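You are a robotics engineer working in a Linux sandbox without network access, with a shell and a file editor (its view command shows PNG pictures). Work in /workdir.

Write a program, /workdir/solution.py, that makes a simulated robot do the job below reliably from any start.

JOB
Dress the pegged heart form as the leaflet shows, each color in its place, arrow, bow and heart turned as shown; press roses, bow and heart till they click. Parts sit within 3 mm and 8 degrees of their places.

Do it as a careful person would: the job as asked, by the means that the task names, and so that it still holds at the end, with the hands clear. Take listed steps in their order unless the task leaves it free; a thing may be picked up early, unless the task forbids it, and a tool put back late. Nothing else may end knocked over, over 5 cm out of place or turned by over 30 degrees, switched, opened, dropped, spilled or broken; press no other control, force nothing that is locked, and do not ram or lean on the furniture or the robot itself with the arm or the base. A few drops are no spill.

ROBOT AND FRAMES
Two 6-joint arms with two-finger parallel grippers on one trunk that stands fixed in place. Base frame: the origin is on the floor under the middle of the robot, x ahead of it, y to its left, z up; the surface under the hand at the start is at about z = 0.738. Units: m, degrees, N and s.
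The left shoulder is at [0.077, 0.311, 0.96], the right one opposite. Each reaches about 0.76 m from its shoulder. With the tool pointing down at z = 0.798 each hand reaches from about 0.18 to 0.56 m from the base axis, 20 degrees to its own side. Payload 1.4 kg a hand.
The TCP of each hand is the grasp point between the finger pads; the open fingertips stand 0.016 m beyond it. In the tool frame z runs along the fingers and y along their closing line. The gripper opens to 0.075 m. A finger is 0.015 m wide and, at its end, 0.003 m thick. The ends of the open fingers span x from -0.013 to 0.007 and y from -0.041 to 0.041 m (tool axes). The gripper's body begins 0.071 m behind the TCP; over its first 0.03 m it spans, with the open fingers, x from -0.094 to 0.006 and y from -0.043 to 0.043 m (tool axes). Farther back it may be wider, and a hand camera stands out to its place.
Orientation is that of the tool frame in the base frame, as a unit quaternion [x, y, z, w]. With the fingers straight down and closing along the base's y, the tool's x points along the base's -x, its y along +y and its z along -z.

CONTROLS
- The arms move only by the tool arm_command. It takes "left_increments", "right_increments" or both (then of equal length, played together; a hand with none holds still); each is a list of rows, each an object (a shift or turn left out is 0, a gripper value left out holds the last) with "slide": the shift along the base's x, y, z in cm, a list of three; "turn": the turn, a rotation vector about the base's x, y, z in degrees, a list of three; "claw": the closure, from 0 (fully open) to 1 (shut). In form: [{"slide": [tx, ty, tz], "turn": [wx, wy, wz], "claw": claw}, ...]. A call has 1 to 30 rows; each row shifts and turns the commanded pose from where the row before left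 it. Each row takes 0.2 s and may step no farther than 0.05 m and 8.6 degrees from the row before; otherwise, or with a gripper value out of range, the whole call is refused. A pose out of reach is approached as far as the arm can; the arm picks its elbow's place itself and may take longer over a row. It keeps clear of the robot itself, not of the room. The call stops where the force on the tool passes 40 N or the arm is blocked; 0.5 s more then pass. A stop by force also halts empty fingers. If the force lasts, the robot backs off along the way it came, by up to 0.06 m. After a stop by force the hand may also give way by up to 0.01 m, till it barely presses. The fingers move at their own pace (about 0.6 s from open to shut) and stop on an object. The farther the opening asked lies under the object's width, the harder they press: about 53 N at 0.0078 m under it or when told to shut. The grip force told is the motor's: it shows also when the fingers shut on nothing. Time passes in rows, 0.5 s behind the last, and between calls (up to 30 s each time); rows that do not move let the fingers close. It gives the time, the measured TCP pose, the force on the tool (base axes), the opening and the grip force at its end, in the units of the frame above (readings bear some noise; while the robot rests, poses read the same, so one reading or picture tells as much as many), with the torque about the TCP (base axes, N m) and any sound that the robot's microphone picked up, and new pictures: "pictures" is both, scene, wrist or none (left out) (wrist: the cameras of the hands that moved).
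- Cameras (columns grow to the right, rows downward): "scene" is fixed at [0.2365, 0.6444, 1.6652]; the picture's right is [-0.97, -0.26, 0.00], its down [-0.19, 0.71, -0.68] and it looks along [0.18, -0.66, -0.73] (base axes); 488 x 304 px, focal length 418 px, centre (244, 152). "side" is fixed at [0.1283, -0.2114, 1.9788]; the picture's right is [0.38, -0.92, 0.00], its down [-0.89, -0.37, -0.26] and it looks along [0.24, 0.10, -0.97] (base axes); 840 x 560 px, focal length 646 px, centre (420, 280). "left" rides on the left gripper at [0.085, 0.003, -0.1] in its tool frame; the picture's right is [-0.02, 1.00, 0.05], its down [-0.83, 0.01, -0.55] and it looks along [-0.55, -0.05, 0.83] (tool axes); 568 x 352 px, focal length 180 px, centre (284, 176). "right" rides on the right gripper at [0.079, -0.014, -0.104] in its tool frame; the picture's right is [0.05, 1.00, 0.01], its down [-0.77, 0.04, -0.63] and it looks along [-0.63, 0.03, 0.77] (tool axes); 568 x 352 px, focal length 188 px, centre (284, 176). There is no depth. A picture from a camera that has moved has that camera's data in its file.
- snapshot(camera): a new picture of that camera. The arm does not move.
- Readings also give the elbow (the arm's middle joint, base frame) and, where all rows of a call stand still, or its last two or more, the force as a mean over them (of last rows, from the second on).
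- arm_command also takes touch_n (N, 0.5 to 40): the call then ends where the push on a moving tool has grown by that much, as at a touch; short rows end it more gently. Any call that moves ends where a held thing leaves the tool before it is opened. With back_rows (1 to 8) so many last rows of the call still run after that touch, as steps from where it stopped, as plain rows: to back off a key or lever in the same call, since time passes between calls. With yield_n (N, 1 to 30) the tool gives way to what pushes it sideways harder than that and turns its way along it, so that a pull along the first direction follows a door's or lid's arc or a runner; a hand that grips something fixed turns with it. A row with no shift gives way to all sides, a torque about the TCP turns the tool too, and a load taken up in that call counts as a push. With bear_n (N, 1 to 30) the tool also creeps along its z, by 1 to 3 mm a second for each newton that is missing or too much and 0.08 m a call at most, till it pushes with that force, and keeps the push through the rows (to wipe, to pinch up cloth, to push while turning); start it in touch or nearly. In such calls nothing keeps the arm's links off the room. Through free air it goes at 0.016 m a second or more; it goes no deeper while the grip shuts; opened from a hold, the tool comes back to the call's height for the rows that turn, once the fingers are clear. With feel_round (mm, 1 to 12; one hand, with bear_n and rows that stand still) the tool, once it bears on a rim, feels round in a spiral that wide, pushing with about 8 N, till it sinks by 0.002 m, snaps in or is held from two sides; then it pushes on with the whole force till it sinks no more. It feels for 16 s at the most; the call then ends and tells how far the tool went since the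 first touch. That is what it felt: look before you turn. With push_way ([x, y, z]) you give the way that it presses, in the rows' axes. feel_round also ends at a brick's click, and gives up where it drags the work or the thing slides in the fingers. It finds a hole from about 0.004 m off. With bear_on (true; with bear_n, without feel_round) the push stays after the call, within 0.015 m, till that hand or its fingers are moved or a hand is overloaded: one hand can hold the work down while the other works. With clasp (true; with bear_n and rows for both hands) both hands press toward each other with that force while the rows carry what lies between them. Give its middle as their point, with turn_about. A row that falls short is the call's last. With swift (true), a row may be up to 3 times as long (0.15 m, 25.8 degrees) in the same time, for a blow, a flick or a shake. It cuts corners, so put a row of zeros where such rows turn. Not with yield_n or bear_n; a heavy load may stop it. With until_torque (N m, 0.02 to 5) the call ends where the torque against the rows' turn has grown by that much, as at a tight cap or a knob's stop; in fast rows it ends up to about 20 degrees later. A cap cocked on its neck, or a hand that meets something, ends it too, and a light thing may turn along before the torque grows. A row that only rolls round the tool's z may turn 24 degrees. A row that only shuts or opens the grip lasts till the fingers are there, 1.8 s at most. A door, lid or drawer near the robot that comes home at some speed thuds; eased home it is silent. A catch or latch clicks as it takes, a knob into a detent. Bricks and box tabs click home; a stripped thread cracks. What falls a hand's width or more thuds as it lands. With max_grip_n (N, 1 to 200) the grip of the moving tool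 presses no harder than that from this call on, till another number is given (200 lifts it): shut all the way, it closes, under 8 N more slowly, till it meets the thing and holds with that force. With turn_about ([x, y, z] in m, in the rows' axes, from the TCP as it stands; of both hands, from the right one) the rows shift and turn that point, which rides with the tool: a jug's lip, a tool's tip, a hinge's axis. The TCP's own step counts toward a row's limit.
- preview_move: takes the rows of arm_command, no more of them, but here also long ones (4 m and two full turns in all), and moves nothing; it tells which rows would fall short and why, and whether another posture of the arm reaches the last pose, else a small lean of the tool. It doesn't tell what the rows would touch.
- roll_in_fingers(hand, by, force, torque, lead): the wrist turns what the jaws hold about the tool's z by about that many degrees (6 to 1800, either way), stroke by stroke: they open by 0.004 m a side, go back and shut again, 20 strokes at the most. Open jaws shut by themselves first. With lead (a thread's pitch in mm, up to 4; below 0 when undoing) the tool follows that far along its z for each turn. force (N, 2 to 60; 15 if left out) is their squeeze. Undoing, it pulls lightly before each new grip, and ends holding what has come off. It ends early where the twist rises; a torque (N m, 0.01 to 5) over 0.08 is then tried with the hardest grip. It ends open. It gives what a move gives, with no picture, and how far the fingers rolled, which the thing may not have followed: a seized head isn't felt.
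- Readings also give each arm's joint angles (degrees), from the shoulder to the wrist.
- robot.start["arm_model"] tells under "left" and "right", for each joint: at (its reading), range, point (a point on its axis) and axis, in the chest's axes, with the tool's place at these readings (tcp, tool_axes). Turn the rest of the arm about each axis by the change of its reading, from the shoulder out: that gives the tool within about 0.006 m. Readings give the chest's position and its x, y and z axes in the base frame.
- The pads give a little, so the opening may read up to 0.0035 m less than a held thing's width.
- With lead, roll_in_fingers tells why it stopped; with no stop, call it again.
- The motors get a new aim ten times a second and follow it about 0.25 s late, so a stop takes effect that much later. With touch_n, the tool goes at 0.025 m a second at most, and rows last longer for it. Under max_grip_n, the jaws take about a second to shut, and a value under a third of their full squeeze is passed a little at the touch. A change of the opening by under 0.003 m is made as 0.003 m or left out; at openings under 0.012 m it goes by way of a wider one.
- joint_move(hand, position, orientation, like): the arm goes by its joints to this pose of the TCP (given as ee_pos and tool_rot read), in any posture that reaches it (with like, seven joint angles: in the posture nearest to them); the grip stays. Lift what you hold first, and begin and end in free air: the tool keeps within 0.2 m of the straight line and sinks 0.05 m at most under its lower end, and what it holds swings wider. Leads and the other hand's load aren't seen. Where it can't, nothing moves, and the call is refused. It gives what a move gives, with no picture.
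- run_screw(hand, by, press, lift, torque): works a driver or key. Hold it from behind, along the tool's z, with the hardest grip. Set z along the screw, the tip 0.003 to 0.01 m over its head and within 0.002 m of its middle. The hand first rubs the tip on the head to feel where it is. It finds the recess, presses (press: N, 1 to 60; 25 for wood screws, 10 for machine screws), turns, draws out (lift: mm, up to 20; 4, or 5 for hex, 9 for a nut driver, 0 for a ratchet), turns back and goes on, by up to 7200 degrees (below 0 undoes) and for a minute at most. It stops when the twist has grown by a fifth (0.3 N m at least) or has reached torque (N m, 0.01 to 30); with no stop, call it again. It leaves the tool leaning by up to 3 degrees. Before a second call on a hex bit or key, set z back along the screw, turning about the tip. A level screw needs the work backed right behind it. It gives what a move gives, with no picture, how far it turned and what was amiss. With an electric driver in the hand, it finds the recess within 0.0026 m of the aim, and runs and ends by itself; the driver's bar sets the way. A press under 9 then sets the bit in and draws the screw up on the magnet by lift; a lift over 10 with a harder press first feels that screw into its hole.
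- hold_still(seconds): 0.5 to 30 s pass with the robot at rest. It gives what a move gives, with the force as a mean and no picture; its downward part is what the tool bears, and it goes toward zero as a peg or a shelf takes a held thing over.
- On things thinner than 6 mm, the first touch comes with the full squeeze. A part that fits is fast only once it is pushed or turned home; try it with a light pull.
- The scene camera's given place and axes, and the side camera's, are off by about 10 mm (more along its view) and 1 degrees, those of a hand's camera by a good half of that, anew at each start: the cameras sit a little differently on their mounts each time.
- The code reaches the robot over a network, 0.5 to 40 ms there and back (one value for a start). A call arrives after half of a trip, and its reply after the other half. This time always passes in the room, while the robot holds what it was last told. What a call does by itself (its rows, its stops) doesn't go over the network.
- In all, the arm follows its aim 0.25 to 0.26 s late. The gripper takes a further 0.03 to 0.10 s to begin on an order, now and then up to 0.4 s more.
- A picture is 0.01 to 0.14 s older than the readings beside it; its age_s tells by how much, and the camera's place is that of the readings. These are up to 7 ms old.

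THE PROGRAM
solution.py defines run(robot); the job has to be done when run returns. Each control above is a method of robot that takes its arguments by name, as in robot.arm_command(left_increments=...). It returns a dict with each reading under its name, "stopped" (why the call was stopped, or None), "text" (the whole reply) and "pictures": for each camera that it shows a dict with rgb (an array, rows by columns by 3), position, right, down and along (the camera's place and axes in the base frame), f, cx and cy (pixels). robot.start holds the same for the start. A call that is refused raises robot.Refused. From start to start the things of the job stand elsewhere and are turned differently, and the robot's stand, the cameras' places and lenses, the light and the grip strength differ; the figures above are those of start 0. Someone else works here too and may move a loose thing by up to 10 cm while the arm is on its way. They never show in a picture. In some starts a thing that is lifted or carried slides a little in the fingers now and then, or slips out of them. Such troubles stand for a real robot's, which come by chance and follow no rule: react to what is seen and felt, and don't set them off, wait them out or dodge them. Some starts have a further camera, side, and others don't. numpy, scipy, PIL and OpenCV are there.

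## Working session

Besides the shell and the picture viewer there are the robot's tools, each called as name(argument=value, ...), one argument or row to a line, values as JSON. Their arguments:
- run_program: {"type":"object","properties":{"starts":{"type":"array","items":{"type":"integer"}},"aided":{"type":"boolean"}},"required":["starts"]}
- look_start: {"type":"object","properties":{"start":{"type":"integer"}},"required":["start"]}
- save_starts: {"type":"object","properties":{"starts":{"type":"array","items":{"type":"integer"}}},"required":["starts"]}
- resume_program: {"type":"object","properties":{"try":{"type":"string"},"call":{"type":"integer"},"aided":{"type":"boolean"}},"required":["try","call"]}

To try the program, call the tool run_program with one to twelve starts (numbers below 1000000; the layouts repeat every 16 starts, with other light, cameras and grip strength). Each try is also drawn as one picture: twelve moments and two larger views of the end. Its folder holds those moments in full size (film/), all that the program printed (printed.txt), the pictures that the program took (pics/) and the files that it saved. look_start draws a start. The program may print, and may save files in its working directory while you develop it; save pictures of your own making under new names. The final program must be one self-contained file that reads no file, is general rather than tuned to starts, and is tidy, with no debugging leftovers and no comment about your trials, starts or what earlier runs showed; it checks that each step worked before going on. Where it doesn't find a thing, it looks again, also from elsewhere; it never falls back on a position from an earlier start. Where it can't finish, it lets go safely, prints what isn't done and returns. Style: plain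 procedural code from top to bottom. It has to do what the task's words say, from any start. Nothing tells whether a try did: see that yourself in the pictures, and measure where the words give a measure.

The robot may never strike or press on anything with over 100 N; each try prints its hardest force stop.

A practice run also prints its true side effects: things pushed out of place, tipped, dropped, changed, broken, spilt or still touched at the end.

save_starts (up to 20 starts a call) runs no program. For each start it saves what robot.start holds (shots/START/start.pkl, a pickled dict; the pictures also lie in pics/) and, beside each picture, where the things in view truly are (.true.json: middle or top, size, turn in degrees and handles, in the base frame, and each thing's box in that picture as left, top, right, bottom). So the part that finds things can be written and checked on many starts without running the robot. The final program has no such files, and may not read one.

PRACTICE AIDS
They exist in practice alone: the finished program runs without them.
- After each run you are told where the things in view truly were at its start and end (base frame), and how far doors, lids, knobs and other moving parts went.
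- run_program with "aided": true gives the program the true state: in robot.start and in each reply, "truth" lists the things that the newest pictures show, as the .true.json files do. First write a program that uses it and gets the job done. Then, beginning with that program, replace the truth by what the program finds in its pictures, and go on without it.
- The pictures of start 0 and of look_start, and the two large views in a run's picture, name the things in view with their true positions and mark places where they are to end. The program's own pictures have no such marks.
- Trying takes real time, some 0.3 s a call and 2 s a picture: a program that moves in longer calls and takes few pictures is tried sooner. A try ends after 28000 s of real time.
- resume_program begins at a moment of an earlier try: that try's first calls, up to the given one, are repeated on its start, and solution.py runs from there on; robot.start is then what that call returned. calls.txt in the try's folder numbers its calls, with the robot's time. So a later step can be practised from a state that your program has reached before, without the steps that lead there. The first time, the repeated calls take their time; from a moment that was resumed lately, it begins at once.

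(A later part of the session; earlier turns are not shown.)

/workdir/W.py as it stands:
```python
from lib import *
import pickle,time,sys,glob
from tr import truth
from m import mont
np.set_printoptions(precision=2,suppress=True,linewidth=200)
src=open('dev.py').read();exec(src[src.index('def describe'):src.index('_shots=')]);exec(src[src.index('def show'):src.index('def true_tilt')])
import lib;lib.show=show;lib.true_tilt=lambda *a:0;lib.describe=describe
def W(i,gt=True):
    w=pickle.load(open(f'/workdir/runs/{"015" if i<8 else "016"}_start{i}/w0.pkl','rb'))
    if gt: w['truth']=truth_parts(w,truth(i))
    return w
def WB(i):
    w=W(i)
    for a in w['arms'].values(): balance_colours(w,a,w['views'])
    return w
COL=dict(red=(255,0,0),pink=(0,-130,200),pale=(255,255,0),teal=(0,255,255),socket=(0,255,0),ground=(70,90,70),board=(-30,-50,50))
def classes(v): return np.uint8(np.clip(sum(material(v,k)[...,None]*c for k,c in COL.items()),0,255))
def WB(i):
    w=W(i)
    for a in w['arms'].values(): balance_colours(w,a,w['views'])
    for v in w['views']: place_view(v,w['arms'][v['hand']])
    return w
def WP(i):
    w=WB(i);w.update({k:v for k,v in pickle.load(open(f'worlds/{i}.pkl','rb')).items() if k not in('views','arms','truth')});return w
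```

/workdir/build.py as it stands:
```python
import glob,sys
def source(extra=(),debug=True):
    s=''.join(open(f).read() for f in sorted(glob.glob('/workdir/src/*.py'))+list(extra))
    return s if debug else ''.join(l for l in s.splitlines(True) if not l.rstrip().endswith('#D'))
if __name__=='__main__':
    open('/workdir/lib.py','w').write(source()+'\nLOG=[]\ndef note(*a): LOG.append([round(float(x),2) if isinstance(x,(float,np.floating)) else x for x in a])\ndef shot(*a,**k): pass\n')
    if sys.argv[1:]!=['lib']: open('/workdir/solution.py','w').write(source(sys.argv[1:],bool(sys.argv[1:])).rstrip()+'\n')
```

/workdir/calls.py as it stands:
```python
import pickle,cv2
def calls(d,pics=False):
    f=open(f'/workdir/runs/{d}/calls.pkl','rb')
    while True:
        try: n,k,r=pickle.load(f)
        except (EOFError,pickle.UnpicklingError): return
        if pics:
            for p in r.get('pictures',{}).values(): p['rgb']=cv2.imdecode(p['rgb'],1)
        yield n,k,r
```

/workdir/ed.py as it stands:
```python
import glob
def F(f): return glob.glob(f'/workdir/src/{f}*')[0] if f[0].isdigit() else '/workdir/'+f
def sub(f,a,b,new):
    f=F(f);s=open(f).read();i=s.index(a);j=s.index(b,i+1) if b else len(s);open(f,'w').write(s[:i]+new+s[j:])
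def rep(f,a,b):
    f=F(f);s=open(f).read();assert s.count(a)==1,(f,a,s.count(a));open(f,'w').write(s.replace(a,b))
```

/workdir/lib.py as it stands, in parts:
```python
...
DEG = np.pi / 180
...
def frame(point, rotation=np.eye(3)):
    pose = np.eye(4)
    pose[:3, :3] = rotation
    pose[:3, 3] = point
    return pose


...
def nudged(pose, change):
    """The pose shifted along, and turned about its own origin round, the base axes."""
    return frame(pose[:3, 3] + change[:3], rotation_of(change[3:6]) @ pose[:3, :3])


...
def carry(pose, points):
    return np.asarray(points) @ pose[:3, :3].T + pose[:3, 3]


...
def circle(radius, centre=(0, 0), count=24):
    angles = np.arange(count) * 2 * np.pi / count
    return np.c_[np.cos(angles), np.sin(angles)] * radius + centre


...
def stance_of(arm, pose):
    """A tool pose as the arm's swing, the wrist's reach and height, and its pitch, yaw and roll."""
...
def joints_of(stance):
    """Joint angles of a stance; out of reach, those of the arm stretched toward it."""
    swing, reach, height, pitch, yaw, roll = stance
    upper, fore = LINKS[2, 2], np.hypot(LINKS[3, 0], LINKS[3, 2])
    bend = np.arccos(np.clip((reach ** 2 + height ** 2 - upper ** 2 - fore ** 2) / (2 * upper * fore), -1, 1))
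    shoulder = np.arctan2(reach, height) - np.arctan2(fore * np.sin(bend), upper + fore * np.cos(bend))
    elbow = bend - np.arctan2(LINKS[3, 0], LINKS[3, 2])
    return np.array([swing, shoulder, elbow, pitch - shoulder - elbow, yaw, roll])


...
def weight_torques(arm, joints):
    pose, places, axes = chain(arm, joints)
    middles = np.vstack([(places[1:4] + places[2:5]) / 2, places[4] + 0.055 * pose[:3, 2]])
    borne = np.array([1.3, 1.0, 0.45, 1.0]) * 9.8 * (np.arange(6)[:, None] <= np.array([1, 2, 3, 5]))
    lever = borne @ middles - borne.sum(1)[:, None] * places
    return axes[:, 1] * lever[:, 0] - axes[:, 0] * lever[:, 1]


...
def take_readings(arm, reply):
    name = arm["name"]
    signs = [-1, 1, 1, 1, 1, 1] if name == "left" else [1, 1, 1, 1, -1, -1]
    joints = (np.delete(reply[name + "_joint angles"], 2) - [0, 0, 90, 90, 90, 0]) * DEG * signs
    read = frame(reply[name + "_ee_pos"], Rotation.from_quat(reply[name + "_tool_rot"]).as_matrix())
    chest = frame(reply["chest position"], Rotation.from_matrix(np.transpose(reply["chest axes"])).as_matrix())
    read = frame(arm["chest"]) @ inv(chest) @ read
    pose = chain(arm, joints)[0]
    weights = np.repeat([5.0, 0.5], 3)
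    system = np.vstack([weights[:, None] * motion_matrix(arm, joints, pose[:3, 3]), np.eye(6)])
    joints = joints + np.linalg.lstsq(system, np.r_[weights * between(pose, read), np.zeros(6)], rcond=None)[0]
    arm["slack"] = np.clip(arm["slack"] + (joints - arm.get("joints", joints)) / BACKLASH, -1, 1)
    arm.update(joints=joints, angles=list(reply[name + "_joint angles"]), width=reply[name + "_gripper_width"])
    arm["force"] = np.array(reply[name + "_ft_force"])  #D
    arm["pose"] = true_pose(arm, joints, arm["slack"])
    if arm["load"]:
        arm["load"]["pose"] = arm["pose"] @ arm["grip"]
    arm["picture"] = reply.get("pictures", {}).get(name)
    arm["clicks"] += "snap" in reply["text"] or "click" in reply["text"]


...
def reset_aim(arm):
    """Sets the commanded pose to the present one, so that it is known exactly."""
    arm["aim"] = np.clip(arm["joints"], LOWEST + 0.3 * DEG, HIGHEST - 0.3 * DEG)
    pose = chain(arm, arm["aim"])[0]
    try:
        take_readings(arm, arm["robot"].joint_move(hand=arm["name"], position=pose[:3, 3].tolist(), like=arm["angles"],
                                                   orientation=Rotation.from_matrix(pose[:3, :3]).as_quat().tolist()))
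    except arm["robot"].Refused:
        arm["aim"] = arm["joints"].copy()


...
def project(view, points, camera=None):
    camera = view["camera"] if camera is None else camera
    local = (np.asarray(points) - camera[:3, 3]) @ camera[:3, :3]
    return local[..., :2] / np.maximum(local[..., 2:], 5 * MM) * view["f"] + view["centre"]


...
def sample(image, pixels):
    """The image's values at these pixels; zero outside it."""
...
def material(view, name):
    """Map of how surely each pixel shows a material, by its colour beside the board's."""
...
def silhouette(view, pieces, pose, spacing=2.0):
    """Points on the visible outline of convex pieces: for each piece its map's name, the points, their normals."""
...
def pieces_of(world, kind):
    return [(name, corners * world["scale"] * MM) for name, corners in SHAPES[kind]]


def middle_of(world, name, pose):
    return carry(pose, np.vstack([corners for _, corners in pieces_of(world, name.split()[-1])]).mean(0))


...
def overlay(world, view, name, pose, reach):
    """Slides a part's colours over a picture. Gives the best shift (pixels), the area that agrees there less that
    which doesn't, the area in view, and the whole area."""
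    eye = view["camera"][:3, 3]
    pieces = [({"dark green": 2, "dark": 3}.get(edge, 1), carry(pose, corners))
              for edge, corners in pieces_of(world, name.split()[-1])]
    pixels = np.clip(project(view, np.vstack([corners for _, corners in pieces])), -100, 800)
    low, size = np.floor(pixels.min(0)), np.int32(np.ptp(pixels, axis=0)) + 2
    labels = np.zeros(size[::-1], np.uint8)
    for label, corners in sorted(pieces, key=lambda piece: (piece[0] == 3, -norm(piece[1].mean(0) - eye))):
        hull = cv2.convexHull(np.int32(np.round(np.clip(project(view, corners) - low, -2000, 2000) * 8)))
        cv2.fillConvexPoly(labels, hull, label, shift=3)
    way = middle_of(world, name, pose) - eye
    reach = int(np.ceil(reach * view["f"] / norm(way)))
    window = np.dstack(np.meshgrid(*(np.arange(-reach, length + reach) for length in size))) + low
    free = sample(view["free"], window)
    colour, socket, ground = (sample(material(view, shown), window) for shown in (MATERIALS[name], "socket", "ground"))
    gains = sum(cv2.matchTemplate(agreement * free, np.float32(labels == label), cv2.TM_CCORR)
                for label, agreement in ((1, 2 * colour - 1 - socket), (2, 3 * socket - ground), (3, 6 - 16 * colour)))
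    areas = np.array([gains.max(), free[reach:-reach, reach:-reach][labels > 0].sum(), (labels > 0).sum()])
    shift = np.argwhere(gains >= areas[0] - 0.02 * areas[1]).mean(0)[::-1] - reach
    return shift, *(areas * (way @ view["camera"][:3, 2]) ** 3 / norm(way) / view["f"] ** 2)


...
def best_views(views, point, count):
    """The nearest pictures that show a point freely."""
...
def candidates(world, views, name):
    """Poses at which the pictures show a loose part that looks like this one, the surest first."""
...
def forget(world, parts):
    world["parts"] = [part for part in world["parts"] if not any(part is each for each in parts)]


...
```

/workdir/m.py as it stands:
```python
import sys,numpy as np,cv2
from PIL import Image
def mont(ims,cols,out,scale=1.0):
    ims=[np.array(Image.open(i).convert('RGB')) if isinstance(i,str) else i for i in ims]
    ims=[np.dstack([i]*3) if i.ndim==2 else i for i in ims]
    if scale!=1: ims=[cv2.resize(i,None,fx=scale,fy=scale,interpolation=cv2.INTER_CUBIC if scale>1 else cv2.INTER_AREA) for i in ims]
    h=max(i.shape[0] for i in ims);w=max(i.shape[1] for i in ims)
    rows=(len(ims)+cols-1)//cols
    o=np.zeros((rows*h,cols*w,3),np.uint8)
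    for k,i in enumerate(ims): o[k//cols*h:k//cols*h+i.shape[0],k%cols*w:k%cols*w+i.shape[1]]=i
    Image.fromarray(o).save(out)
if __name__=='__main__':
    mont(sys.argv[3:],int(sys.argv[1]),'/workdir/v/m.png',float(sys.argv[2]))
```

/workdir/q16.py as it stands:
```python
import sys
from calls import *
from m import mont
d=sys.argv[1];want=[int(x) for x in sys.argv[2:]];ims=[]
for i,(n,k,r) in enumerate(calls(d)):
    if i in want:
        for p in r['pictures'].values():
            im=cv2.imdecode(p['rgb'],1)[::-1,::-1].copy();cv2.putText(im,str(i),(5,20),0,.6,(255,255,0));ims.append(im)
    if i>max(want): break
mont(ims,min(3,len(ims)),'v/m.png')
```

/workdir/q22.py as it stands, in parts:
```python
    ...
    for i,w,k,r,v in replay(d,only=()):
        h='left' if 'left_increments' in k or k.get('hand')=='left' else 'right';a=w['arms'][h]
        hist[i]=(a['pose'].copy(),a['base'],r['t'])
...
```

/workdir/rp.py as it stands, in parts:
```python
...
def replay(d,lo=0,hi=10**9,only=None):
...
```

View /workdir/v/m.png

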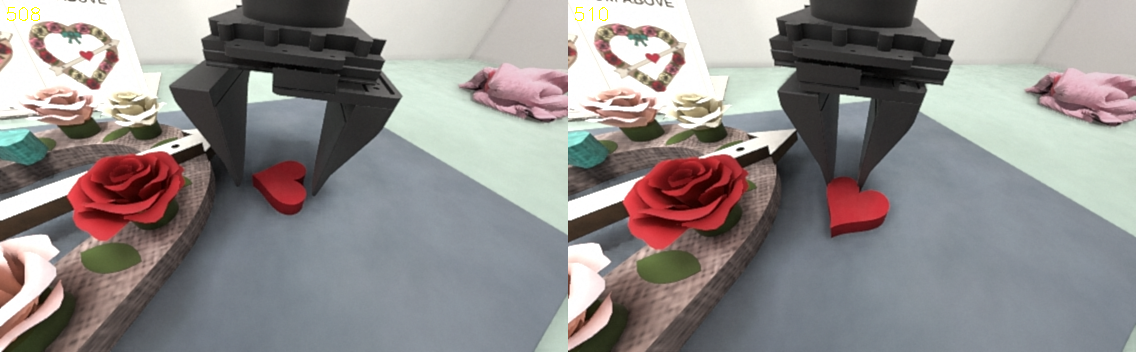

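```bash
cd /workdir && awk -F'[][ ]' '$2>=128 && $2<=140' runs/020_start0/log.txt | cut -c1-170; cat q11.py; python3 q11.py 020_start0 left 134 146;  grep -B6 -A3 'down \[-16' runs/020_start7/log.txt | cut -c1-150
```

```text
[128 254] steered 3 [0.   0.48 0.   0.19 0.79 0.  ]
[129 256] lowered [-0.31  0.32 -0.24] 0.0076 [ 1.7 -1.9  1.2]
[130 262]   reply: ['the left tool went since the first touch: [0.0017, -0.0011, -0.0094]', 'heard: snap', 'stopped in row 3 (left hand): it sank and bears again, or is h
[130 262] felt [  0.15  -0.63 -15.  ] 1
[133 267] ===== red rose [68.33  2.5 ] L tilt45>45 roll1>2 =2.6
[135 271] sight [-9.23 -4.61 -1.15] 1.1694 [-4.21 -7.01 -3.68  0.39] 0.6452
[136 274] sight [ 0.35  4.61 -2.24] 1.2687 [-0.37  6.14 -2.57 -0.63] 0.8191
[137 276] sight [-0.24 -0.32 -0.36] 1.0634 [-1.48 -0.05  0.69  0.51] 0.5714
[137 276] down [-0.06 -2.54  1.51  0.22  0.31 -0.3 ]
import sys,glob
from W import *
from calls import *
d,h,lo,hi=sys.argv[1],sys.argv[2],int(sys.argv[3]),int(sys.argv[4])
ws=sorted(int(f.split('/w')[-1][:-4]) for f in glob.glob(f'runs/{d}/w*.pkl'));w0=max(x for x in ws if x<=lo)
w=pickle.load(open(f'runs/{d}/w{w0}.pkl','rb'));a=w['arms'][h];C=chain(a,a['aim'])[0]
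for i,(n,k,r) in enumerate(calls(d)):
    if i<=w0 or h+'_increments' not in k: continue
    if i>hi: break
    j0=a['joints'].copy();A=[]
    for row in k[h+'_increments']:
        C=nudged(C,np.r_[np.array(row.get('slide',[0,0,0]))/100,np.array(row.get('turn',[0,0,0]))*DEG]);A.append(joints_of(stance_of(a,C)))
    take_readings(a,r)
    if i>=lo: print(i,len(A),'aim',(A[0]-j0)[:5]/DEG,'goal',(A[-1]-j0)[:5]/DEG,'got',(a['joints']-j0)[:5]/DEG,a['joints'][3:5]/DEG)
135 15 aim [-0.01  1.4  -5.53  4.39  0.02] goal [ 22.03  15.46 -21.94 -14.31  -6.  ] got [ 22.63  14.58 -19.52 -15.62  -5.71] [-56.11  -0.8 ]
136 9 aim [-0.79 -1.53  1.68 -1.36  0.65] goal [-1.45 -0.73  7.38 -6.86  0.61] got [-1.33  0.04  8.24 -7.07  0.78] [-63.19  -0.02]
137 7 aim [ 0.56 -1.9   2.51 -2.13 -0.91] goal [ 0.52 -0.63  5.18 -5.96 -1.08] got [ 0.4   0.65  3.57 -4.7  -0.68] [-67.89  -0.7 ]
138 4 aim [ 0.11 -0.26  1.83 -1.36  0.71] goal [ 0.11 -1.21  1.63 -1.26  0.21] got [ 0.02  0.24 -0.17 -0.08  0.19] [-67.97  -0.51]
139 4 aim [ 0.09 -2.49  1.63 -0.04  1.08] goal [ 0.09 -1.52  1.79 -0.93  0.58] got [ 0.01  0.15  1.16 -0.22  0.71] [-68.19   0.2 ]
140 4 aim [ 0.09 -3.12  0.3  -1.56 -0.13] goal [ 0.09 -2.18  0.52 -0.86 -0.14] got [ 0.   -0.06  0.41 -0.72 -0.01] [-68.91   0.19]
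141 4 aim [ 0.08 -3.72 -0.21  0.01 -0.13] goal [ 0.08 -2.77 -0.02 -0.08 -0.13] got [-0.01 -0.19 -0.6  -0.2   0.  ] [-69.11   0.2 ]
142 4 aim [ 0.09 -3.97  0.34  1.59 -0.13] goal [ 0.09 -3.01  0.51  0.71 -0.13] got [-0.01 -0.11 -0.19  1.13 -0.  ] [-67.99   0.2 ]
143 4 aim [ 0.1  -4.14  0.44 -0.3  -0.13] goal [ 0.1  -3.19  0.64 -0.39 -0.13] got [ 0.03 -1.14  0.76 -0.44 -0.  ] [-68.43   0.2 ]
144 4 aim [ 0.07 -0.77  0.11 -1.12 -0.13] goal [ 0.07 -1.74 -0.06 -0.23 -0.13] got [-0.   -0.01  0.11 -0.28  0.  ] [-68.7   0.2]
145 4 aim [ 0.08 -0.5   0.08 -0.08 -0.13] goal [ 0.08 -1.45 -0.11  0.02 -0.13] got [ 0.02  0.12 -1.57  0.42  0.  ] [-68.29   0.2 ]
146 4 aim [ 0.05 -1.57  1.46 -0.4  -0.13] goal [ 0.05 -1.57  1.46 -0.4  -0.13] got [-0.03  0.11 -0.21 -1.21 -0.1 ] [-69.5   0.1]
[229 504]   reply: ['the right tool went since the first touch: [-0.0003, -0.0002, -0.001]', 'heard: snap', 'stopped in row 3 (right hand): it sank an
[229 504] felt [ 0.9  -0.84 -9.22] 1
[232 508] ===== cream rose [59.37  4.5 ] R tilt35>35 roll14>31 =2.0
[234 514] sight [ 4.77 -4.47 -0.08] 0.8792 [ 6.61 -4.04 -1.6  -0.79] 0.1639
[235 517] sight [3.49 0.1  2.3 ] 1.1874 [ 6.89 -1.79  3.81 -2.  ] 0.5946
[236 519] sight [-0.58  0.59  0.16] 1.1791 [-0.45  0.34 -0.15 -1.11] 0.5492
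[236 519] down [-16.53  -7.74 -10.96  -1.66   3.5    1.47]
[244 531] steered 7 [0.   2.81 0.   0.59 0.64 0.  ]
[245 533] grip [0.48 0.18 0.79] 1.3183 [ 0.51 -0.27  0.61 -0.   -0.24  0.  ] 0.6214 slide 1.2478 0.0438 true tilt 0 yaw 113.0 mine 0.0
[248 540] grip [-0.02  0.12 -0.01] 1.2509 [-0.6  -0.09  0.56 -0.   -0.26  0.  ] 0.5825 slide 0.381 0.0438 true tilt 1 yaw 115.0 mine 1.3
--
[307 653]   reply: ['the right tool went since the first touch: [-0.0001, 0.0, -0.0009]', 'heard: snap', 'stopped in row 3 (right hand): it sank and b
[307 653] felt [ -1.24  -3.19 -17.53] 1
[310 658] ===== pink rose [56.62 15.41] R tilt45>45 roll0>-13 =3.1
[312 665] sight [7.86 2.31 1.26] 0.9471 [7.6  4.17 0.3  0.47] 0.188
[313 667] sight [ 2.42 -1.07  1.71] 0.8599 [ 8.63  0.64  3.35 -0.43] 0.5981
[314 670] sight [-0.25 -0.1  -2.31] 0.8668 [-4.52 -4.48 -2.1   1.21] 0.5398
[314 670] down [-16.12  -9.46 -15.7   -2.43   2.79  -1.04]
[322 682] steered 7 [0.   5.8  0.   0.72 0.23 0.  ]
[323 684] grip [0.09 0.26 0.27] 1.0819 [-3.   -0.07  1.61 -0.   -0.27  0.  ] 0.6637 slide 0.9173 0.0432 true tilt 1 yaw 91.0 mine 0.0
[326 692] grip [-0.08  0.25 -0.12] 1.2665 [ 0.84  0.16 -0.23  0.   -0.22  0.  ] 0.6036 slide 0.1982 0.0432 true tilt 2 yaw 31.0 mine 1.3
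```

```bash
cd /workdir && sed -i "s/a\['joints'\]\[3:5\]\/DEG)/a['joints'][1:4]\/DEG,r[h+'_ft_force'])/; s/'aim',(A\[0\]-j0)\[:5\]\/DEG,//" q11.py; python3 q11.py 020_start7 right 234 245; python3 q11.py 020_start7 right 312 323;  python3 q11.py 020_start0 left 136 146; rm -f v/m.png; python3 q16.py 020_start7 235 236 245 313 314 323
```

```text
234 21 goal [  24.78   64.01 -100.42   24.     22.38] got [  24.89   66.21 -105.28   25.9    22.79] [ 76.88 -70.71 -43.2 ] [-2.2, 0.3, -0.3]
235 8 goal [-0.74  3.28  4.23 -1.82 -0.05] got [-0.6   4.95 -0.89  0.47 -0.08] [ 81.82 -71.61 -42.73] [-1.6, -1.1, 0.5]
236 7 goal [-0.46  0.73  5.12 -4.92 -0.9 ] got [-0.69  2.67 -2.23 -0.82 -0.11] [ 84.49 -73.83 -43.55] [-0.5, -0.3, 3.8]
237 4 goal [ 0.23 -2.33  7.41 -7.39 -1.32] got [ 0.15 -2.    5.33 -6.54 -0.79] [ 82.49 -68.5  -50.09] [0.6, -0.4, 3.0]
238 4 goal [ 0.08 -1.23  2.08 -1.4  -0.53] got [ 0.13 -1.29  2.89 -2.32  0.08] [ 81.2  -65.61 -52.42] [2.9, 2.2, 1.2]
239 4 goal [-0.05 -0.87 -0.83  0.94 -0.61] got [-0.02 -0.46  0.25  0.25  0.02] [ 80.74 -65.36 -52.17] [2.9, 1.6, -0.4]
240 4 goal [-0.03 -1.08 -1.09  0.29 -0.64] got [-0.28  0.07 -5.76  1.22 -0.02] [ 80.81 -71.13 -50.95] [-1.0, -1.1, 1.1]
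241 4 goal [ 0.25  0.28  4.67  0.5  -0.61] got [ 0.23  2.31 -0.48  2.53 -0.01] [ 83.12 -71.6  -48.42] [-2.1, -2.3, 0.5]
242 4 goal [ 0.02 -2.12  5.16 -2.47 -0.6 ] got [ 0.26  0.1  -0.98  0.04 -0.01] [ 83.22 -72.58 -48.38] [-2.2, -1.1, 1.1]
243 4 goal [-0.24 -2.    6.13 -2.51 -0.98] got [-0.48  0.83 -0.4  -0.04 -0.28] [ 84.05 -72.99 -48.42] [-0.8, -0.7, 0.4]
244 4 goal [ 0.24 -3.13  6.53 -2.47 -0.7 ] got [ 0.02 -0.01 -0.    0.01  0.  ] [ 84.04 -72.99 -48.42] [0.7, -0.2, 0.2]
245 4 goal [ 0.22 -3.11  6.53 -2.47 -0.7 ] got [ 0.02 -0.   -0.01 -0.01  0.  ] [ 84.03 -73.   -48.43] [-0.2, 0.2, 0.5]
312 26 goal [ 23.59  20.31 -31.46 -18.63  26.5 ] got [ 23.69  17.58 -24.54 -22.45  25.91] [ 78.4  -69.32 -56.53] [1.3, 0.3, 0.5]
313 8 goal [-0.44  7.8  -6.92  3.61  0.84] got [-0.6   4.49  0.2  -1.39  0.62] [ 82.89 -69.12 -57.92] [-2.1, -2.8, 1.3]
314 7 goal [-0.29  4.69 -5.04  1.52  0.23] got [-0.13  2.07 -0.98 -1.02 -0.11] [ 84.96 -70.09 -58.94] [-0.8, -0.9, 6.9]
315 4 goal [-0.16  2.49 -4.55 -0.82 -0.68] got [-0.07  0.04 -0.3  -4.96 -0.71] [ 85.   -70.4  -63.89] [-2.2, -1.6, 1.9]
316 4 goal [-0.09  2.4  -4.62  4.55 -0.28] got [-0.41  0.78 -2.52  2.47 -0.5 ] [ 85.78 -72.92 -61.42] [0.5, 0.2, 0.9]
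317 4 goal [ 0.32  1.82 -2.51  1.89  1.6 ] got [ 0.06 -0.04  2.13 -1.    0.92] [ 85.75 -70.79 -62.42] [-1.5, -0.9, 0.3]
318 4 goal [ 0.26  1.54 -5.45  2.68  1.52] got [ 0.32 -0.01 -1.39  0.03  0.8 ] [ 85.73 -72.18 -62.39] [0.3, 0.4, 0.5]
319 4 goal [-0.06  1.37 -4.06  2.65  0.72] got [-0.21 -0.23  1.97 -0.62  0.  ] [ 85.51 -70.2  -63.01] [-0.2, -0.6, -0.4]
320 4 goal [ 0.14  0.75 -6.04  2.81  0.72] got [-0.01 -0.09 -1.1  -0.11  0.  ] [ 85.42 -71.3  -63.12] [2.3, 0.9, -1.4]
321 4 goal [ 0.16  0.47 -4.94  2.92  0.71] got [ 0.01 -0.23  1.09 -0.3   0.  ] [ 85.19 -70.21 -63.41] [1.6, 1.5, -1.5]
322 4 goal [ 0.15  0.12 -6.03  3.04  0.71] got [ 0.14  0.02 -2.49  0.1  -0.02] [ 85.21 -72.7  -63.31] [0.4, 0.7, -0.9]
323 4 goal [ 0.    0.1  -3.54  2.94  0.74] got [-0.18 -0.03  0.09 -0.1   0.1 ] [ 85.18 -72.61 -63.41] [1.4, 1.3, -1.1]
136 9 goal [-1.45 -0.73  7.38 -6.86  0.61] got [-1.33  0.04  8.24 -7.07  0.78] [ 79.14 -62.17 -63.19] [-0.3, -0.6, 0.0]
137 7 goal [ 0.52 -0.63  5.18 -5.96 -1.08] got [ 0.4   0.65  3.57 -4.7  -0.68] [ 79.79 -58.6  -67.89] [-4.2, 1.9, 0.3]
138 4 goal [ 0.11 -1.21  1.63 -1.26  0.21] got [ 0.02  0.24 -0.17 -0.08  0.19] [ 80.03 -58.76 -67.97] [3.8, -0.2, -0.7]
139 4 goal [ 0.09 -1.52  1.79 -0.93  0.58] got [ 0.01  0.15  1.16 -0.22  0.71] [ 80.18 -57.6  -68.19] [4.6, -2.2, -0.3]
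140 4 goal [ 0.09 -2.18  0.52 -0.86 -0.14] got [ 0.   -0.06  0.41 -0.72 -0.01] [ 80.12 -57.2  -68.91] [3.7, -1.3, -0.7]
141 4 goal [ 0.08 -2.77 -0.02 -0.08 -0.13] got [-0.01 -0.19 -0.6  -0.2   0.  ] [ 79.93 -57.79 -69.11] [3.9, -1.0, -1.4]
142 4 goal [ 0.09 -3.01  0.51  0.71 -0.13] got [-0.01 -0.11 -0.19  1.13 -0.  ] [ 79.82 -57.98 -67.99] [5.7, -2.9, -0.7]
143 4 goal [ 0.1  -3.19  0.64 -0.39 -0.13] got [ 0.03 -1.14  0.76 -0.44 -0.  ] [ 78.68 -57.22 -68.43] [2.8, -1.7, -1.0]
144 4 goal [ 0.07 -1.74 -0.06 -0.23 -0.13] got [-0.   -0.01  0.11 -0.28  0.  ] [ 78.67 -57.12 -68.7 ] [-3.1, 1.6, -1.4]
145 4 goal [ 0.08 -1.45 -0.11  0.02 -0.13] got [ 0.02  0.12 -1.57  0.42  0.  ] [ 78.79 -58.69 -68.29] [0.2, -0.1, -1.1]
146 4 goal [ 0.05 -1.57  1.46 -0.4  -0.13] got [-0.03  0.11 -0.21 -1.21 -0.1 ] [ 78.9 -58.9 -69.5] [3.4, -2.8, -0.2]
```

View /workdir/v/m.png

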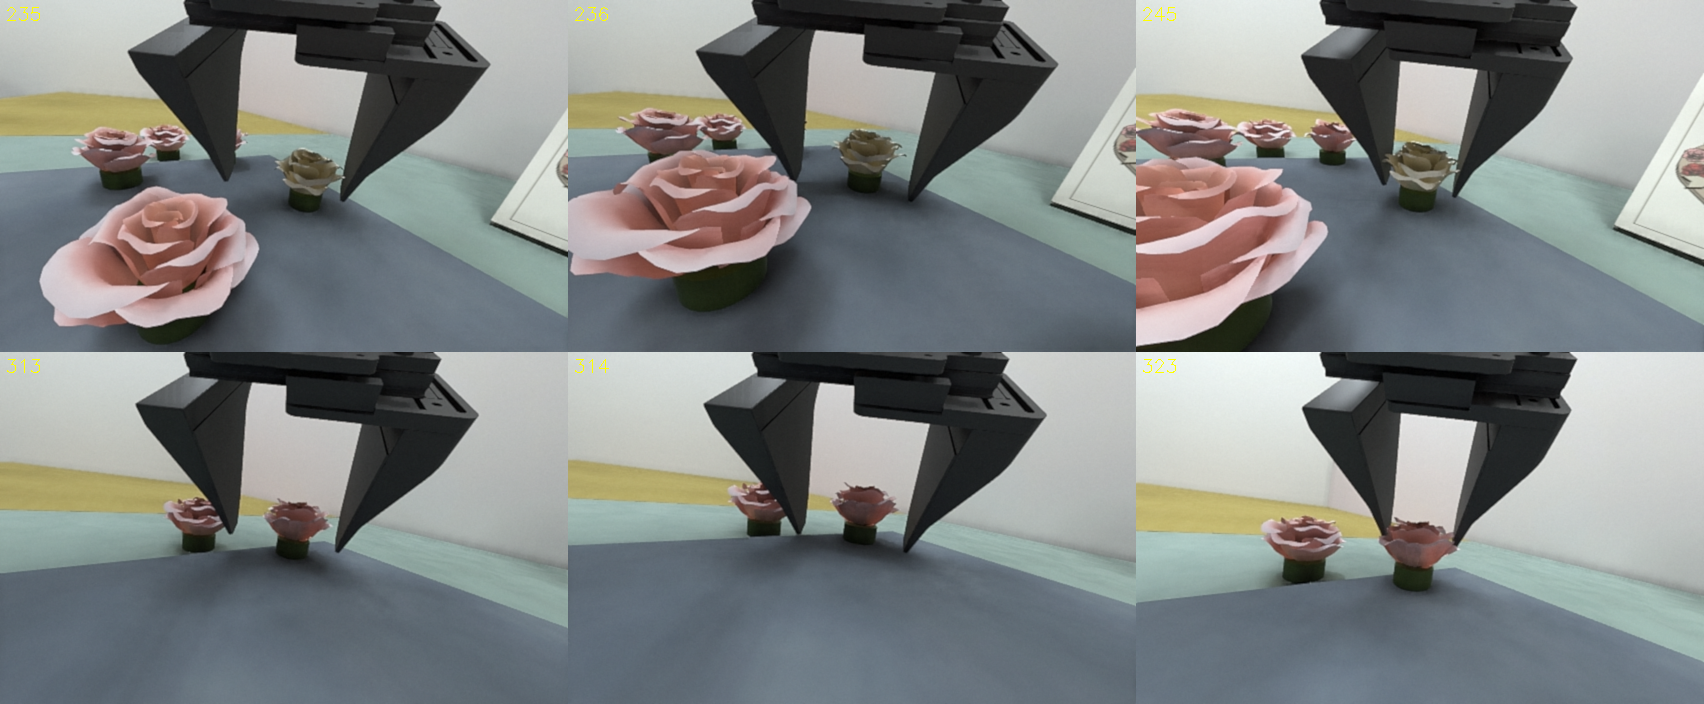

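```bash
cd /workdir && cat > q23.py <<'X'
from rp import *
D=[]
for d in sys.argv[1:]:
    C={};J={}
    for i,w,k,r,v in replay(d,only=()):
        h='left' if 'left_increments' in k or k.get('hand')=='left' else 'right';a=w['arms'][h]
        if 'position' in k: C[h]=frame(k['position'],Rotation.from_quat(k['orientation']).as_matrix())
        elif 'bear_n' in k or r['stopped'] or 'out of reach' in r['text']: C.pop(h,None)
        elif h in C and h+'_increments' in k:
            A=[]
            for row in k[h+'_increments']:
                C[h]=nudged(C[h],np.r_[np.array(row.get('slide',[0,0,0]))/100,np.array(row.get('turn',[0,0,0]))*DEG]);A.append(joints_of(stance_of(a,C[h])))
            if len(A)==4 and np.abs(A[0]-A[2]).max()<1e-4 and a['joints'][2]>-55*DEG and not (a['joints'][0]!=a['joints'][0]):
                D.append(np.r_[int(d.split('start')[1])*2+(h=='left'),(A[2]-a['joints'])/DEG,(a['joints']-J[h])/DEG,weight_torques(a,a['joints'])])
        J[h]=a['joints'].copy()
D=np.array(D);im=np.full((330,1200,3),255,np.uint8)
cols=np.random.default_rng(0).integers(0,220,(40,3)).tolist()
for c,j in enumerate((1,3,4)):
    T=D[:,13+j];print(j,T.min(),T.max())
    for g in range(-3,4): cv2.line(im,(400*c,165-g*50),(400*c+390,165-g*50),(220,220,220) if g else (0,0,0))
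    for x in D:
        p=(int(400*c+20+350*(x[13+j]-T.min())/np.ptp(T)),int(165-50*x[1+j]))
        if abs(x[7+j])>.15: cv2.drawMarker(im,p,cols[int(x[0])],cv2.MARKER_TRIANGLE_UP if x[7+j]>0 else cv2.MARKER_CROSS,6)
mont([im],1,'v/a.png')
X
python3 q23.py 020_start{0,2,4,5,7}; python3 q16.py 020_start0 137 146; cp v/m.png v/b.png; rm v/m.png; python3 m.py 1 1 v/a.png v/b.png
```

```text
1 4.184801909497995 13.616745179094892
3 -0.31255287596824843 1.0695856144253213
4 -0.23332030839062198 0.22781689747192602
```

View /workdir/v/m.png

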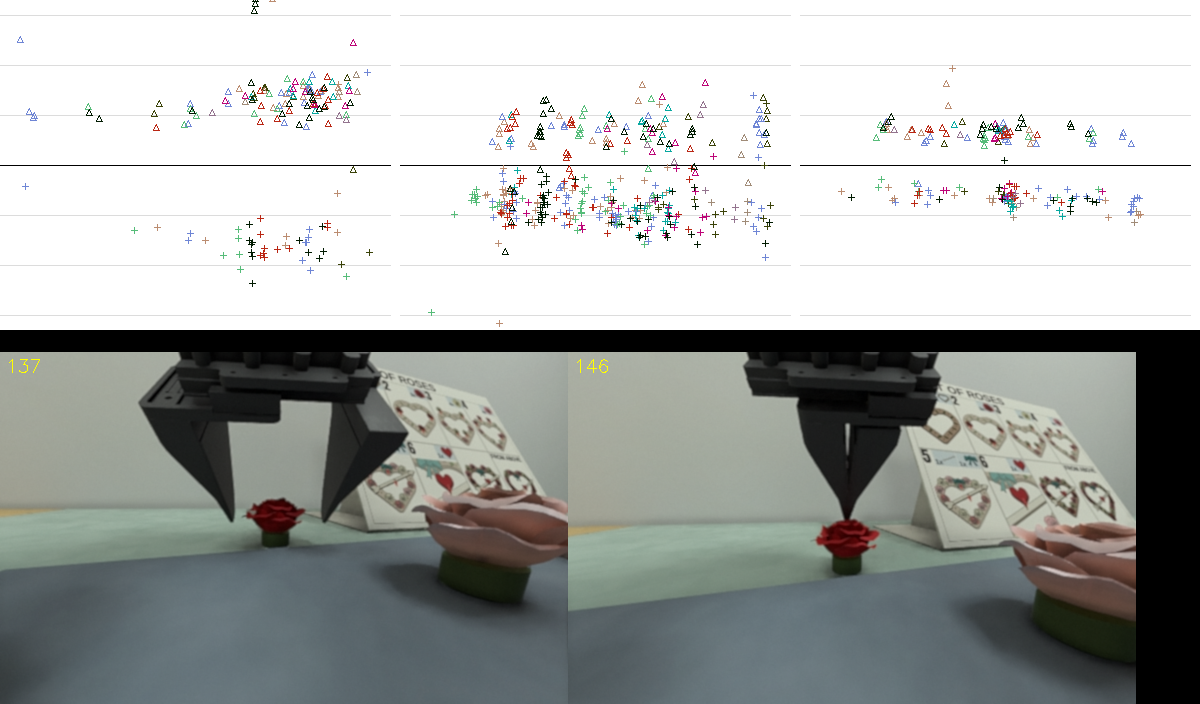

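```bash
cd /workdir && cat src/30_vision.py
```

```text
# ---------------------------------------------------------------- pictures

def project(view, points, camera=None):
    camera = view["camera"] if camera is None else camera
    local = (np.asarray(points) - camera[:3, 3]) @ camera[:3, :3]
    return local[..., :2] / np.maximum(local[..., 2:], 5 * MM) * view["f"] + view["centre"]


def rays(view, pixels):
    flat = (np.asarray(pixels, float) - view["centre"]) / view["f"]
    return np.concatenate([flat, np.ones_like(flat[..., :1])], -1) @ view["camera"][:3, :3].T


def on_level(view, pixels, height):
    """Where the rays through these pixels meet a level plane."""
    eye, ways = view["camera"][:3, 3], rays(view, pixels)
    return eye + ways * (height - eye[2]) / np.minimum(ways[..., 2:], -1e-3)


def sample(image, pixels):
    """The image's values at these pixels; zero outside it."""
    pixels = np.asarray(pixels, np.float32)
    if not pixels.size:
        return np.zeros(pixels.shape[:-1] + image.shape[2:])
    values = cv2.remap(image, pixels.reshape(len(pixels), -1, 2), None, cv2.INTER_LINEAR)
    return values.reshape(pixels.shape[:-1] + image.shape[2:])


def cover(view, pieces, margin=0):
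    """Mask of what convex pieces, given by their corners, hide in the picture."""
    mask = np.zeros(view["rgb"].shape[:2], np.uint8)
    for piece in pieces:
        if ((piece - view["camera"][:3, 3]) @ view["camera"][:3, 2]).max() > 0.02:
            corners = np.clip(project(view, piece), -2000, 2000)
            cv2.fillConvexPoly(mask, cv2.convexHull(np.int32(np.round(corners * 8))), 1, shift=3)
    return cv2.dilate(mask, np.ones((2 * margin + 1,) * 2, np.uint8)) > 0


def gripper_pieces(arm):
    """The gripper as convex pieces in the tool frame."""
    half = arm["width"] / MM / 2
    tip = np.array([[8, 0, 14], [8, 2, 14], [-8, 0, 15], [-45, 0, -31], [8, 7, -15], [8, 0, -23]])
    root = np.array([[8, 7, -15], [8, 0, -15], [8, 25, -55], [8, 25, -72], [8, 0, -72], [-45, 0, -31],
                     [-68, 0, -65], [-68, 25, -72]])
    pieces = [(piece + [0, half, 0]) * [1, side, 1] for piece in (tip, root) for side in (1, -1)]
    pieces.append(box((7, -20), (-22 - half, 38 - half), (-65, -78)))
    pieces.append(np.vstack([box((-6, -80), (-52, 52), (-71, -113)), box((-14, -80), (-32, 32), (-170,))]))
    return [piece * [1, -arm["side"], 1] * MM for piece in pieces]


PLATE = [box((0, 0.16), (y, y + 0.087), (-0.17, -0.09)) for y in np.arange(-5, 5) * 0.087]


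def place_view(view, arm):
    """Sets the camera's pose, and the part of the picture that the gripper leaves free."""
    view["tool"] = true_pose(arm, view["joints"], view["slack"])
    view["camera"] = view["tool"] @ arm["mount"]
    free = ~cover(view, [carry(view["tool"], piece) for piece in view["gripper"]], 2)
    free &= ~cover(view, [piece + arm["chest"] for piece in PLATE], 4)
    view["free"] = np.pad(free[2:-2, 2:-2], 2).astype(np.float32)


def look(arm):
    """The hand camera's picture at the present pose."""
    if arm["picture"] is None:
        stay(arm, picture=True)
    picture, arm["picture"] = arm["picture"], None
    view = dict(rgb=picture["rgb"], f=picture["f"], centre=np.array([picture["cx"], picture["cy"]]) - 0.5,
                hand=arm["name"], joints=arm["joints"], slack=arm["slack"], width=arm["width"],
                gripper=gripper_pieces(arm), balance=arm["balance"], maps={})
    place_view(view, arm)
    return view


BOARD_COLOUR = np.float32([110, 119, 129])
TINTS = {"green": (-0.6, 1, -0.4), "warm": (1, 0, -1), "red": (1, -0.5, -0.5), "teal": (-1, 0.6, 0.4)}


def tint(view, name):
    """Map of how strongly each pixel has a colour, whatever the brightness of the light."""
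    if name not in view["maps"]:
        rgb = cv2.GaussianBlur(view["rgb"] * view["balance"], (0, 0), 0.6)
        grey = rgb.mean(2)
        if name == "dark":
            values = -np.log(grey + 40)
        elif name == "dark green":
            values = tint(view, "green") - 0.5 * grey / (cv2.GaussianBlur(grey, (0, 0), 8) + 10)
        elif name == "pale":
            values = tint(view, "red") + 0.5 * grey / (cv2.GaussianBlur(grey, (0, 0), 12) + 10)
        else:
            values = rgb @ np.float32(TINTS[name]) / (cv2.GaussianBlur(grey, (0, 0), 4) + 10)
        view["maps"][name] = values.astype(np.float32)
    return view["maps"][name]


def ramp(values, start, end):
    return np.clip((values - start) / (end - start), 0, 1)


def material(view, name):
    """Map of how surely each pixel shows a material, by its colour beside the board's."""
    if "materials" not in view["maps"]:
        rgb = cv2.GaussianBlur(view["rgb"] * view["balance"] / BOARD_COLOUR, (0, 0), 0.6) + 0.05
        redness, blueness, light = np.log([rgb[..., 0] / rgb[..., 1], rgb[..., 2] / rgb[..., 1], rgb.mean(2)])
        hue, glare = redness + 0.6 * blueness, ramp((view["rgb"] + np.float32([0, 35, 35])).min(2), 245, 252)
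        red, teal = ramp(redness, 0.6, 1.0), ramp(redness, -0.15, -0.35) * ramp(blueness - redness, -0.05, 0.1)
        warm = np.maximum(ramp(redness - 0.15 * blueness + 0.05 * light, 0.05, 0.1), glare)
        warm *= ramp(light, -1.1, -0.8) * ramp(hue, -0.15, -0.08) * (1 - red)
        pale = warm * np.maximum(ramp(hue, 0.11, 0.05), ramp(hue + 0.25 * light, 0.17, 0.25)).clip(0.4)
        ground = ramp(abs(redness + 0.02), 0.1, 0.06) * ramp(abs(blueness + 0.07), 0.2, 0.13) * ramp(light, -0.7, -0.4)
        view["maps"]["materials"] = {
            "red": red, "scarlet": red * ramp(light - 0.5 * redness, -1.45, -1.15), "teal": teal,
            "pale": pale, "pink": warm * ramp(hue, 0.06, 0.14), "white": pale * ramp(light, 0, 0.25),
            "socket": ramp(hue, -0.15, -0.25) * (1 - teal),
            "ground": ground * (1 - glare), "board": ground * ramp(blueness, -0.09, -0.04) * ramp(light, 0.4, 0.3)}
    return view["maps"]["materials"][name]


def find_edges(view, name, pixels, normals, reach):
    """Along each normal, the pixel where the map falls most steeply, and by how much it falls."""
    if not len(pixels):
        return pixels, np.zeros(0)
    offsets = np.arange(-reach - 1.5, reach + 1.6, 0.5)
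    values = sample(tint(view, name), pixels[:, None] + offsets[:, None] * normals[:, None])
    falls, offsets = (values[:, :-4] + values[:, 1:-3] - values[:, 3:-1] - values[:, 4:]) / 2, offsets[2:-2]
    peaks = (falls[:, 1:-1] >= falls[:, :-2]) & (falls[:, 1:-1] >= falls[:, 2:])
    best = np.argmax(peaks * falls[:, 1:-1] * (1 - 0.4 * (offsets[1:-1] / (reach + 0.5)) ** 2), 1)
    each = np.arange(len(best))
    before, at, after = falls[each, best], falls[each, best + 1], falls[each, best + 2]
    offset = offsets[best + 1] + np.clip(0.25 * (after - before) / np.maximum(2 * at - before - after, 1e-9), -0.5, 0.5)
    return pixels + offset[:, None] * normals, at * peaks[each, best]


def picture_normals(view, points, tangents):
    """Pixels of edge points, and there the direction to the right of the edge."""
    pixels = project(view, points)
    along = unit(project(view, points + 0.1 * MM * unit(tangents)) - pixels)
    return pixels, np.c_[-along[:, 1], along[:, 0]]


def robust_step(misses, x, spread, noise):
    """Improves x so that the misses (pixels) vanish, disregarding outliers; x is held to zero by its spread.

    Gives x and the information matrix of the misses."""
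    value, slope = jacobian(misses, x)
    slope, scaled, step = slope * spread, x / spread, np.zeros(len(x))
    for width in (4 * noise, 2 * noise, noise, noise):
        weights = 1 / (width ** 2 + (value + slope @ step) ** 2)
        information = slope.T @ (weights[:, None] * slope)
        step = -np.linalg.solve(information + np.eye(len(x)), slope.T @ (weights * value) + scaled)
    return x + step * spread, information / np.outer(spread, spread)


def silhouette(view, pieces, pose, spacing=2.0):
    """Points on the visible outline of convex pieces: for each piece its map's name, the points, their normals."""
    hulls = []
    for name, corners in pieces:
        placed = carry(pose, corners)
        depth = (placed - view["camera"][:3, 3]) @ view["camera"][:3, 2]
        if depth.min() > 0.02:
            pixels = project(view, placed)
            order = cv2.convexHull(pixels.astype(np.float32), returnPoints=False)[:, 0]
            sides = np.roll(pixels[order], -1, 0) - pixels[order]
            hulls.append(dict(name=name, corners=corners[order], pixels=pixels[order], lengths=norm(sides, axis=1),
                              normals=unit(np.c_[sides[:, 1], -sides[:, 0]]),
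                              distance=norm(placed.mean(0) - view["camera"][:3, 3])))
    outlines = []
    for hull in hulls:
        ends = np.cumsum(hull["lengths"])
        along = np.arange(spacing / 2, ends[-1], max(spacing, ends[-1] / 150))
        side = np.searchsorted(ends, along)
        share = ((ends[side] - along) / hull["lengths"][side])[:, None]
        points = share * hull["corners"][side] + (1 - share) * np.roll(hull["corners"], -1, 0)[side]
        normals = hull["normals"][side]
        outside = project(view, carry(pose, points)) + 1.5 * normals
        seen = np.ones(len(points), bool)
        for other in hulls:
            if other is not hull and (other["name"] == hull["name"] or other["distance"] < hull["distance"]):
                seen &= (outside @ other["normals"].T - (other["pixels"] * other["normals"]).sum(1)).max(1) > 0
        outlines.append((hull["name"], points[seen], normals[seen]))
    return outlines


def fit_edges(views, edges, pose, pivot, spread, reaches):
    """Lays a thing's edges on pictures, by shifting and turning it in the frame of the pivot.

    edges(view, pose) gives each kind of edge: its map's name, its points, and their normals in the picture, which are
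    the shorter the less they count. Gives the pose, its information matrix, how many points fit, and of how many."""
    change, lever = np.zeros(6), inv(pivot) @ pose
    for reach in reaches:
        placed, matches, tried = pivot @ twist(change) @ lever, [], 0
        for view in views:
            for name, points, normals in edges(view, placed):
                pixels, across = project(view, carry(placed, points)), unit(normals)
                seen = sample(view["free"], pixels[:, None] + across[:, None] * [[-1], [1]]).min(1) > 0.9
                found, fall = find_edges(view, name, pixels[seen], across[seen], reach)
                matches.append((view, *np.hsplit(np.c_[points[seen], found, normals[seen]][fall > 0.06], [3, 5])))
                tried += seen.sum()
        if tried < 8:
            return pose, np.zeros((6, 6)), 0, 8

        def misses(x):
            moved = pivot @ twist(x) @ lever
            return np.concatenate([((project(view, carry(moved, points)) - found) * normals).sum(1)
                                   for view, points, found, normals in matches])
        change, information = robust_step(misses, change, spread, max(0.4, reach / 5))
    return pivot @ twist(change) @ lever, information, (np.abs(misses(change)) < 0.75).sum(), tried
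```

```bash
cd /workdir && python3 - <<'X'
from ed import *
rep('30','''def material(view, name):
    """Map of how surely each pixel shows a material, by its colour beside the board's."""''','''def material(view, name, pixels=None):
    """How surely these pixels, or all, show a material, by their colour beside the board's."""''')
rep('30','''        view["maps"]["materials"] = {
''','''        shares = {
''')
rep('30','''    return view["maps"]["materials"][name]
''','''        view["maps"]["materials"] = {key: np.uint8(share * 255 + 0.5) for key, share in shares.items()}
    image = view["maps"]["materials"][name]
    return (image if pixels is None else sample(image, pixels)) / np.float32(255)
''')
rep('50','sample(material(view, shown), window)','material(view, shown, window)')
X
python3 build.py lib; python3 -c "import numpy as np;print(np.__version__,(np.zeros(3,np.uint8)/np.float32(255)).dtype)"; cat > q24.py <<'X'
from rp import *
d,lo,hi,name=sys.argv[1],int(sys.argv[2]),int(sys.argv[3]),sys.argv[4];V=[]
for i,w,k,r,v in replay(d,lo,hi):
    if v: V.append(v);w0=w
w=w0;p=[p for p in w['parts'] if p['name']==name][0];forget(w,[p])
lib.note=print
print([q[:3,3] for q in candidates(w,V,name)],p['pose'][:3,3])
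ims=[]
for v in best_views(V,middle_of(w,name,p['pose']),6):
    im=(v['rgb']*(.5+.5*v['free'][...,None])).astype(np.uint8)
    for _,P,_ in silhouette(v,pieces_of(w,p['kind']),p['pose']):
        for u in project(v,carry(p['pose'],P)): cv2.circle(im,np.int32(u+.5).tolist(),0,(0,255,255))
    ims.append(im)
mont(ims,3,'v/m.png',.8)
X
rm -f v/m.png; python3 q24.py 020_start0 147 172 heart
```

```text
2.3.5 float32
found heart [ 36.14 -43.31  74.5 ] -120 0 0.22890842026423075
found heart [ 80.03 -78.32  73.63] -79 0 -0.16556997140670016
[array([ 0.36, -0.43,  0.75])] [ 0.37 -0.44  0.75]
```

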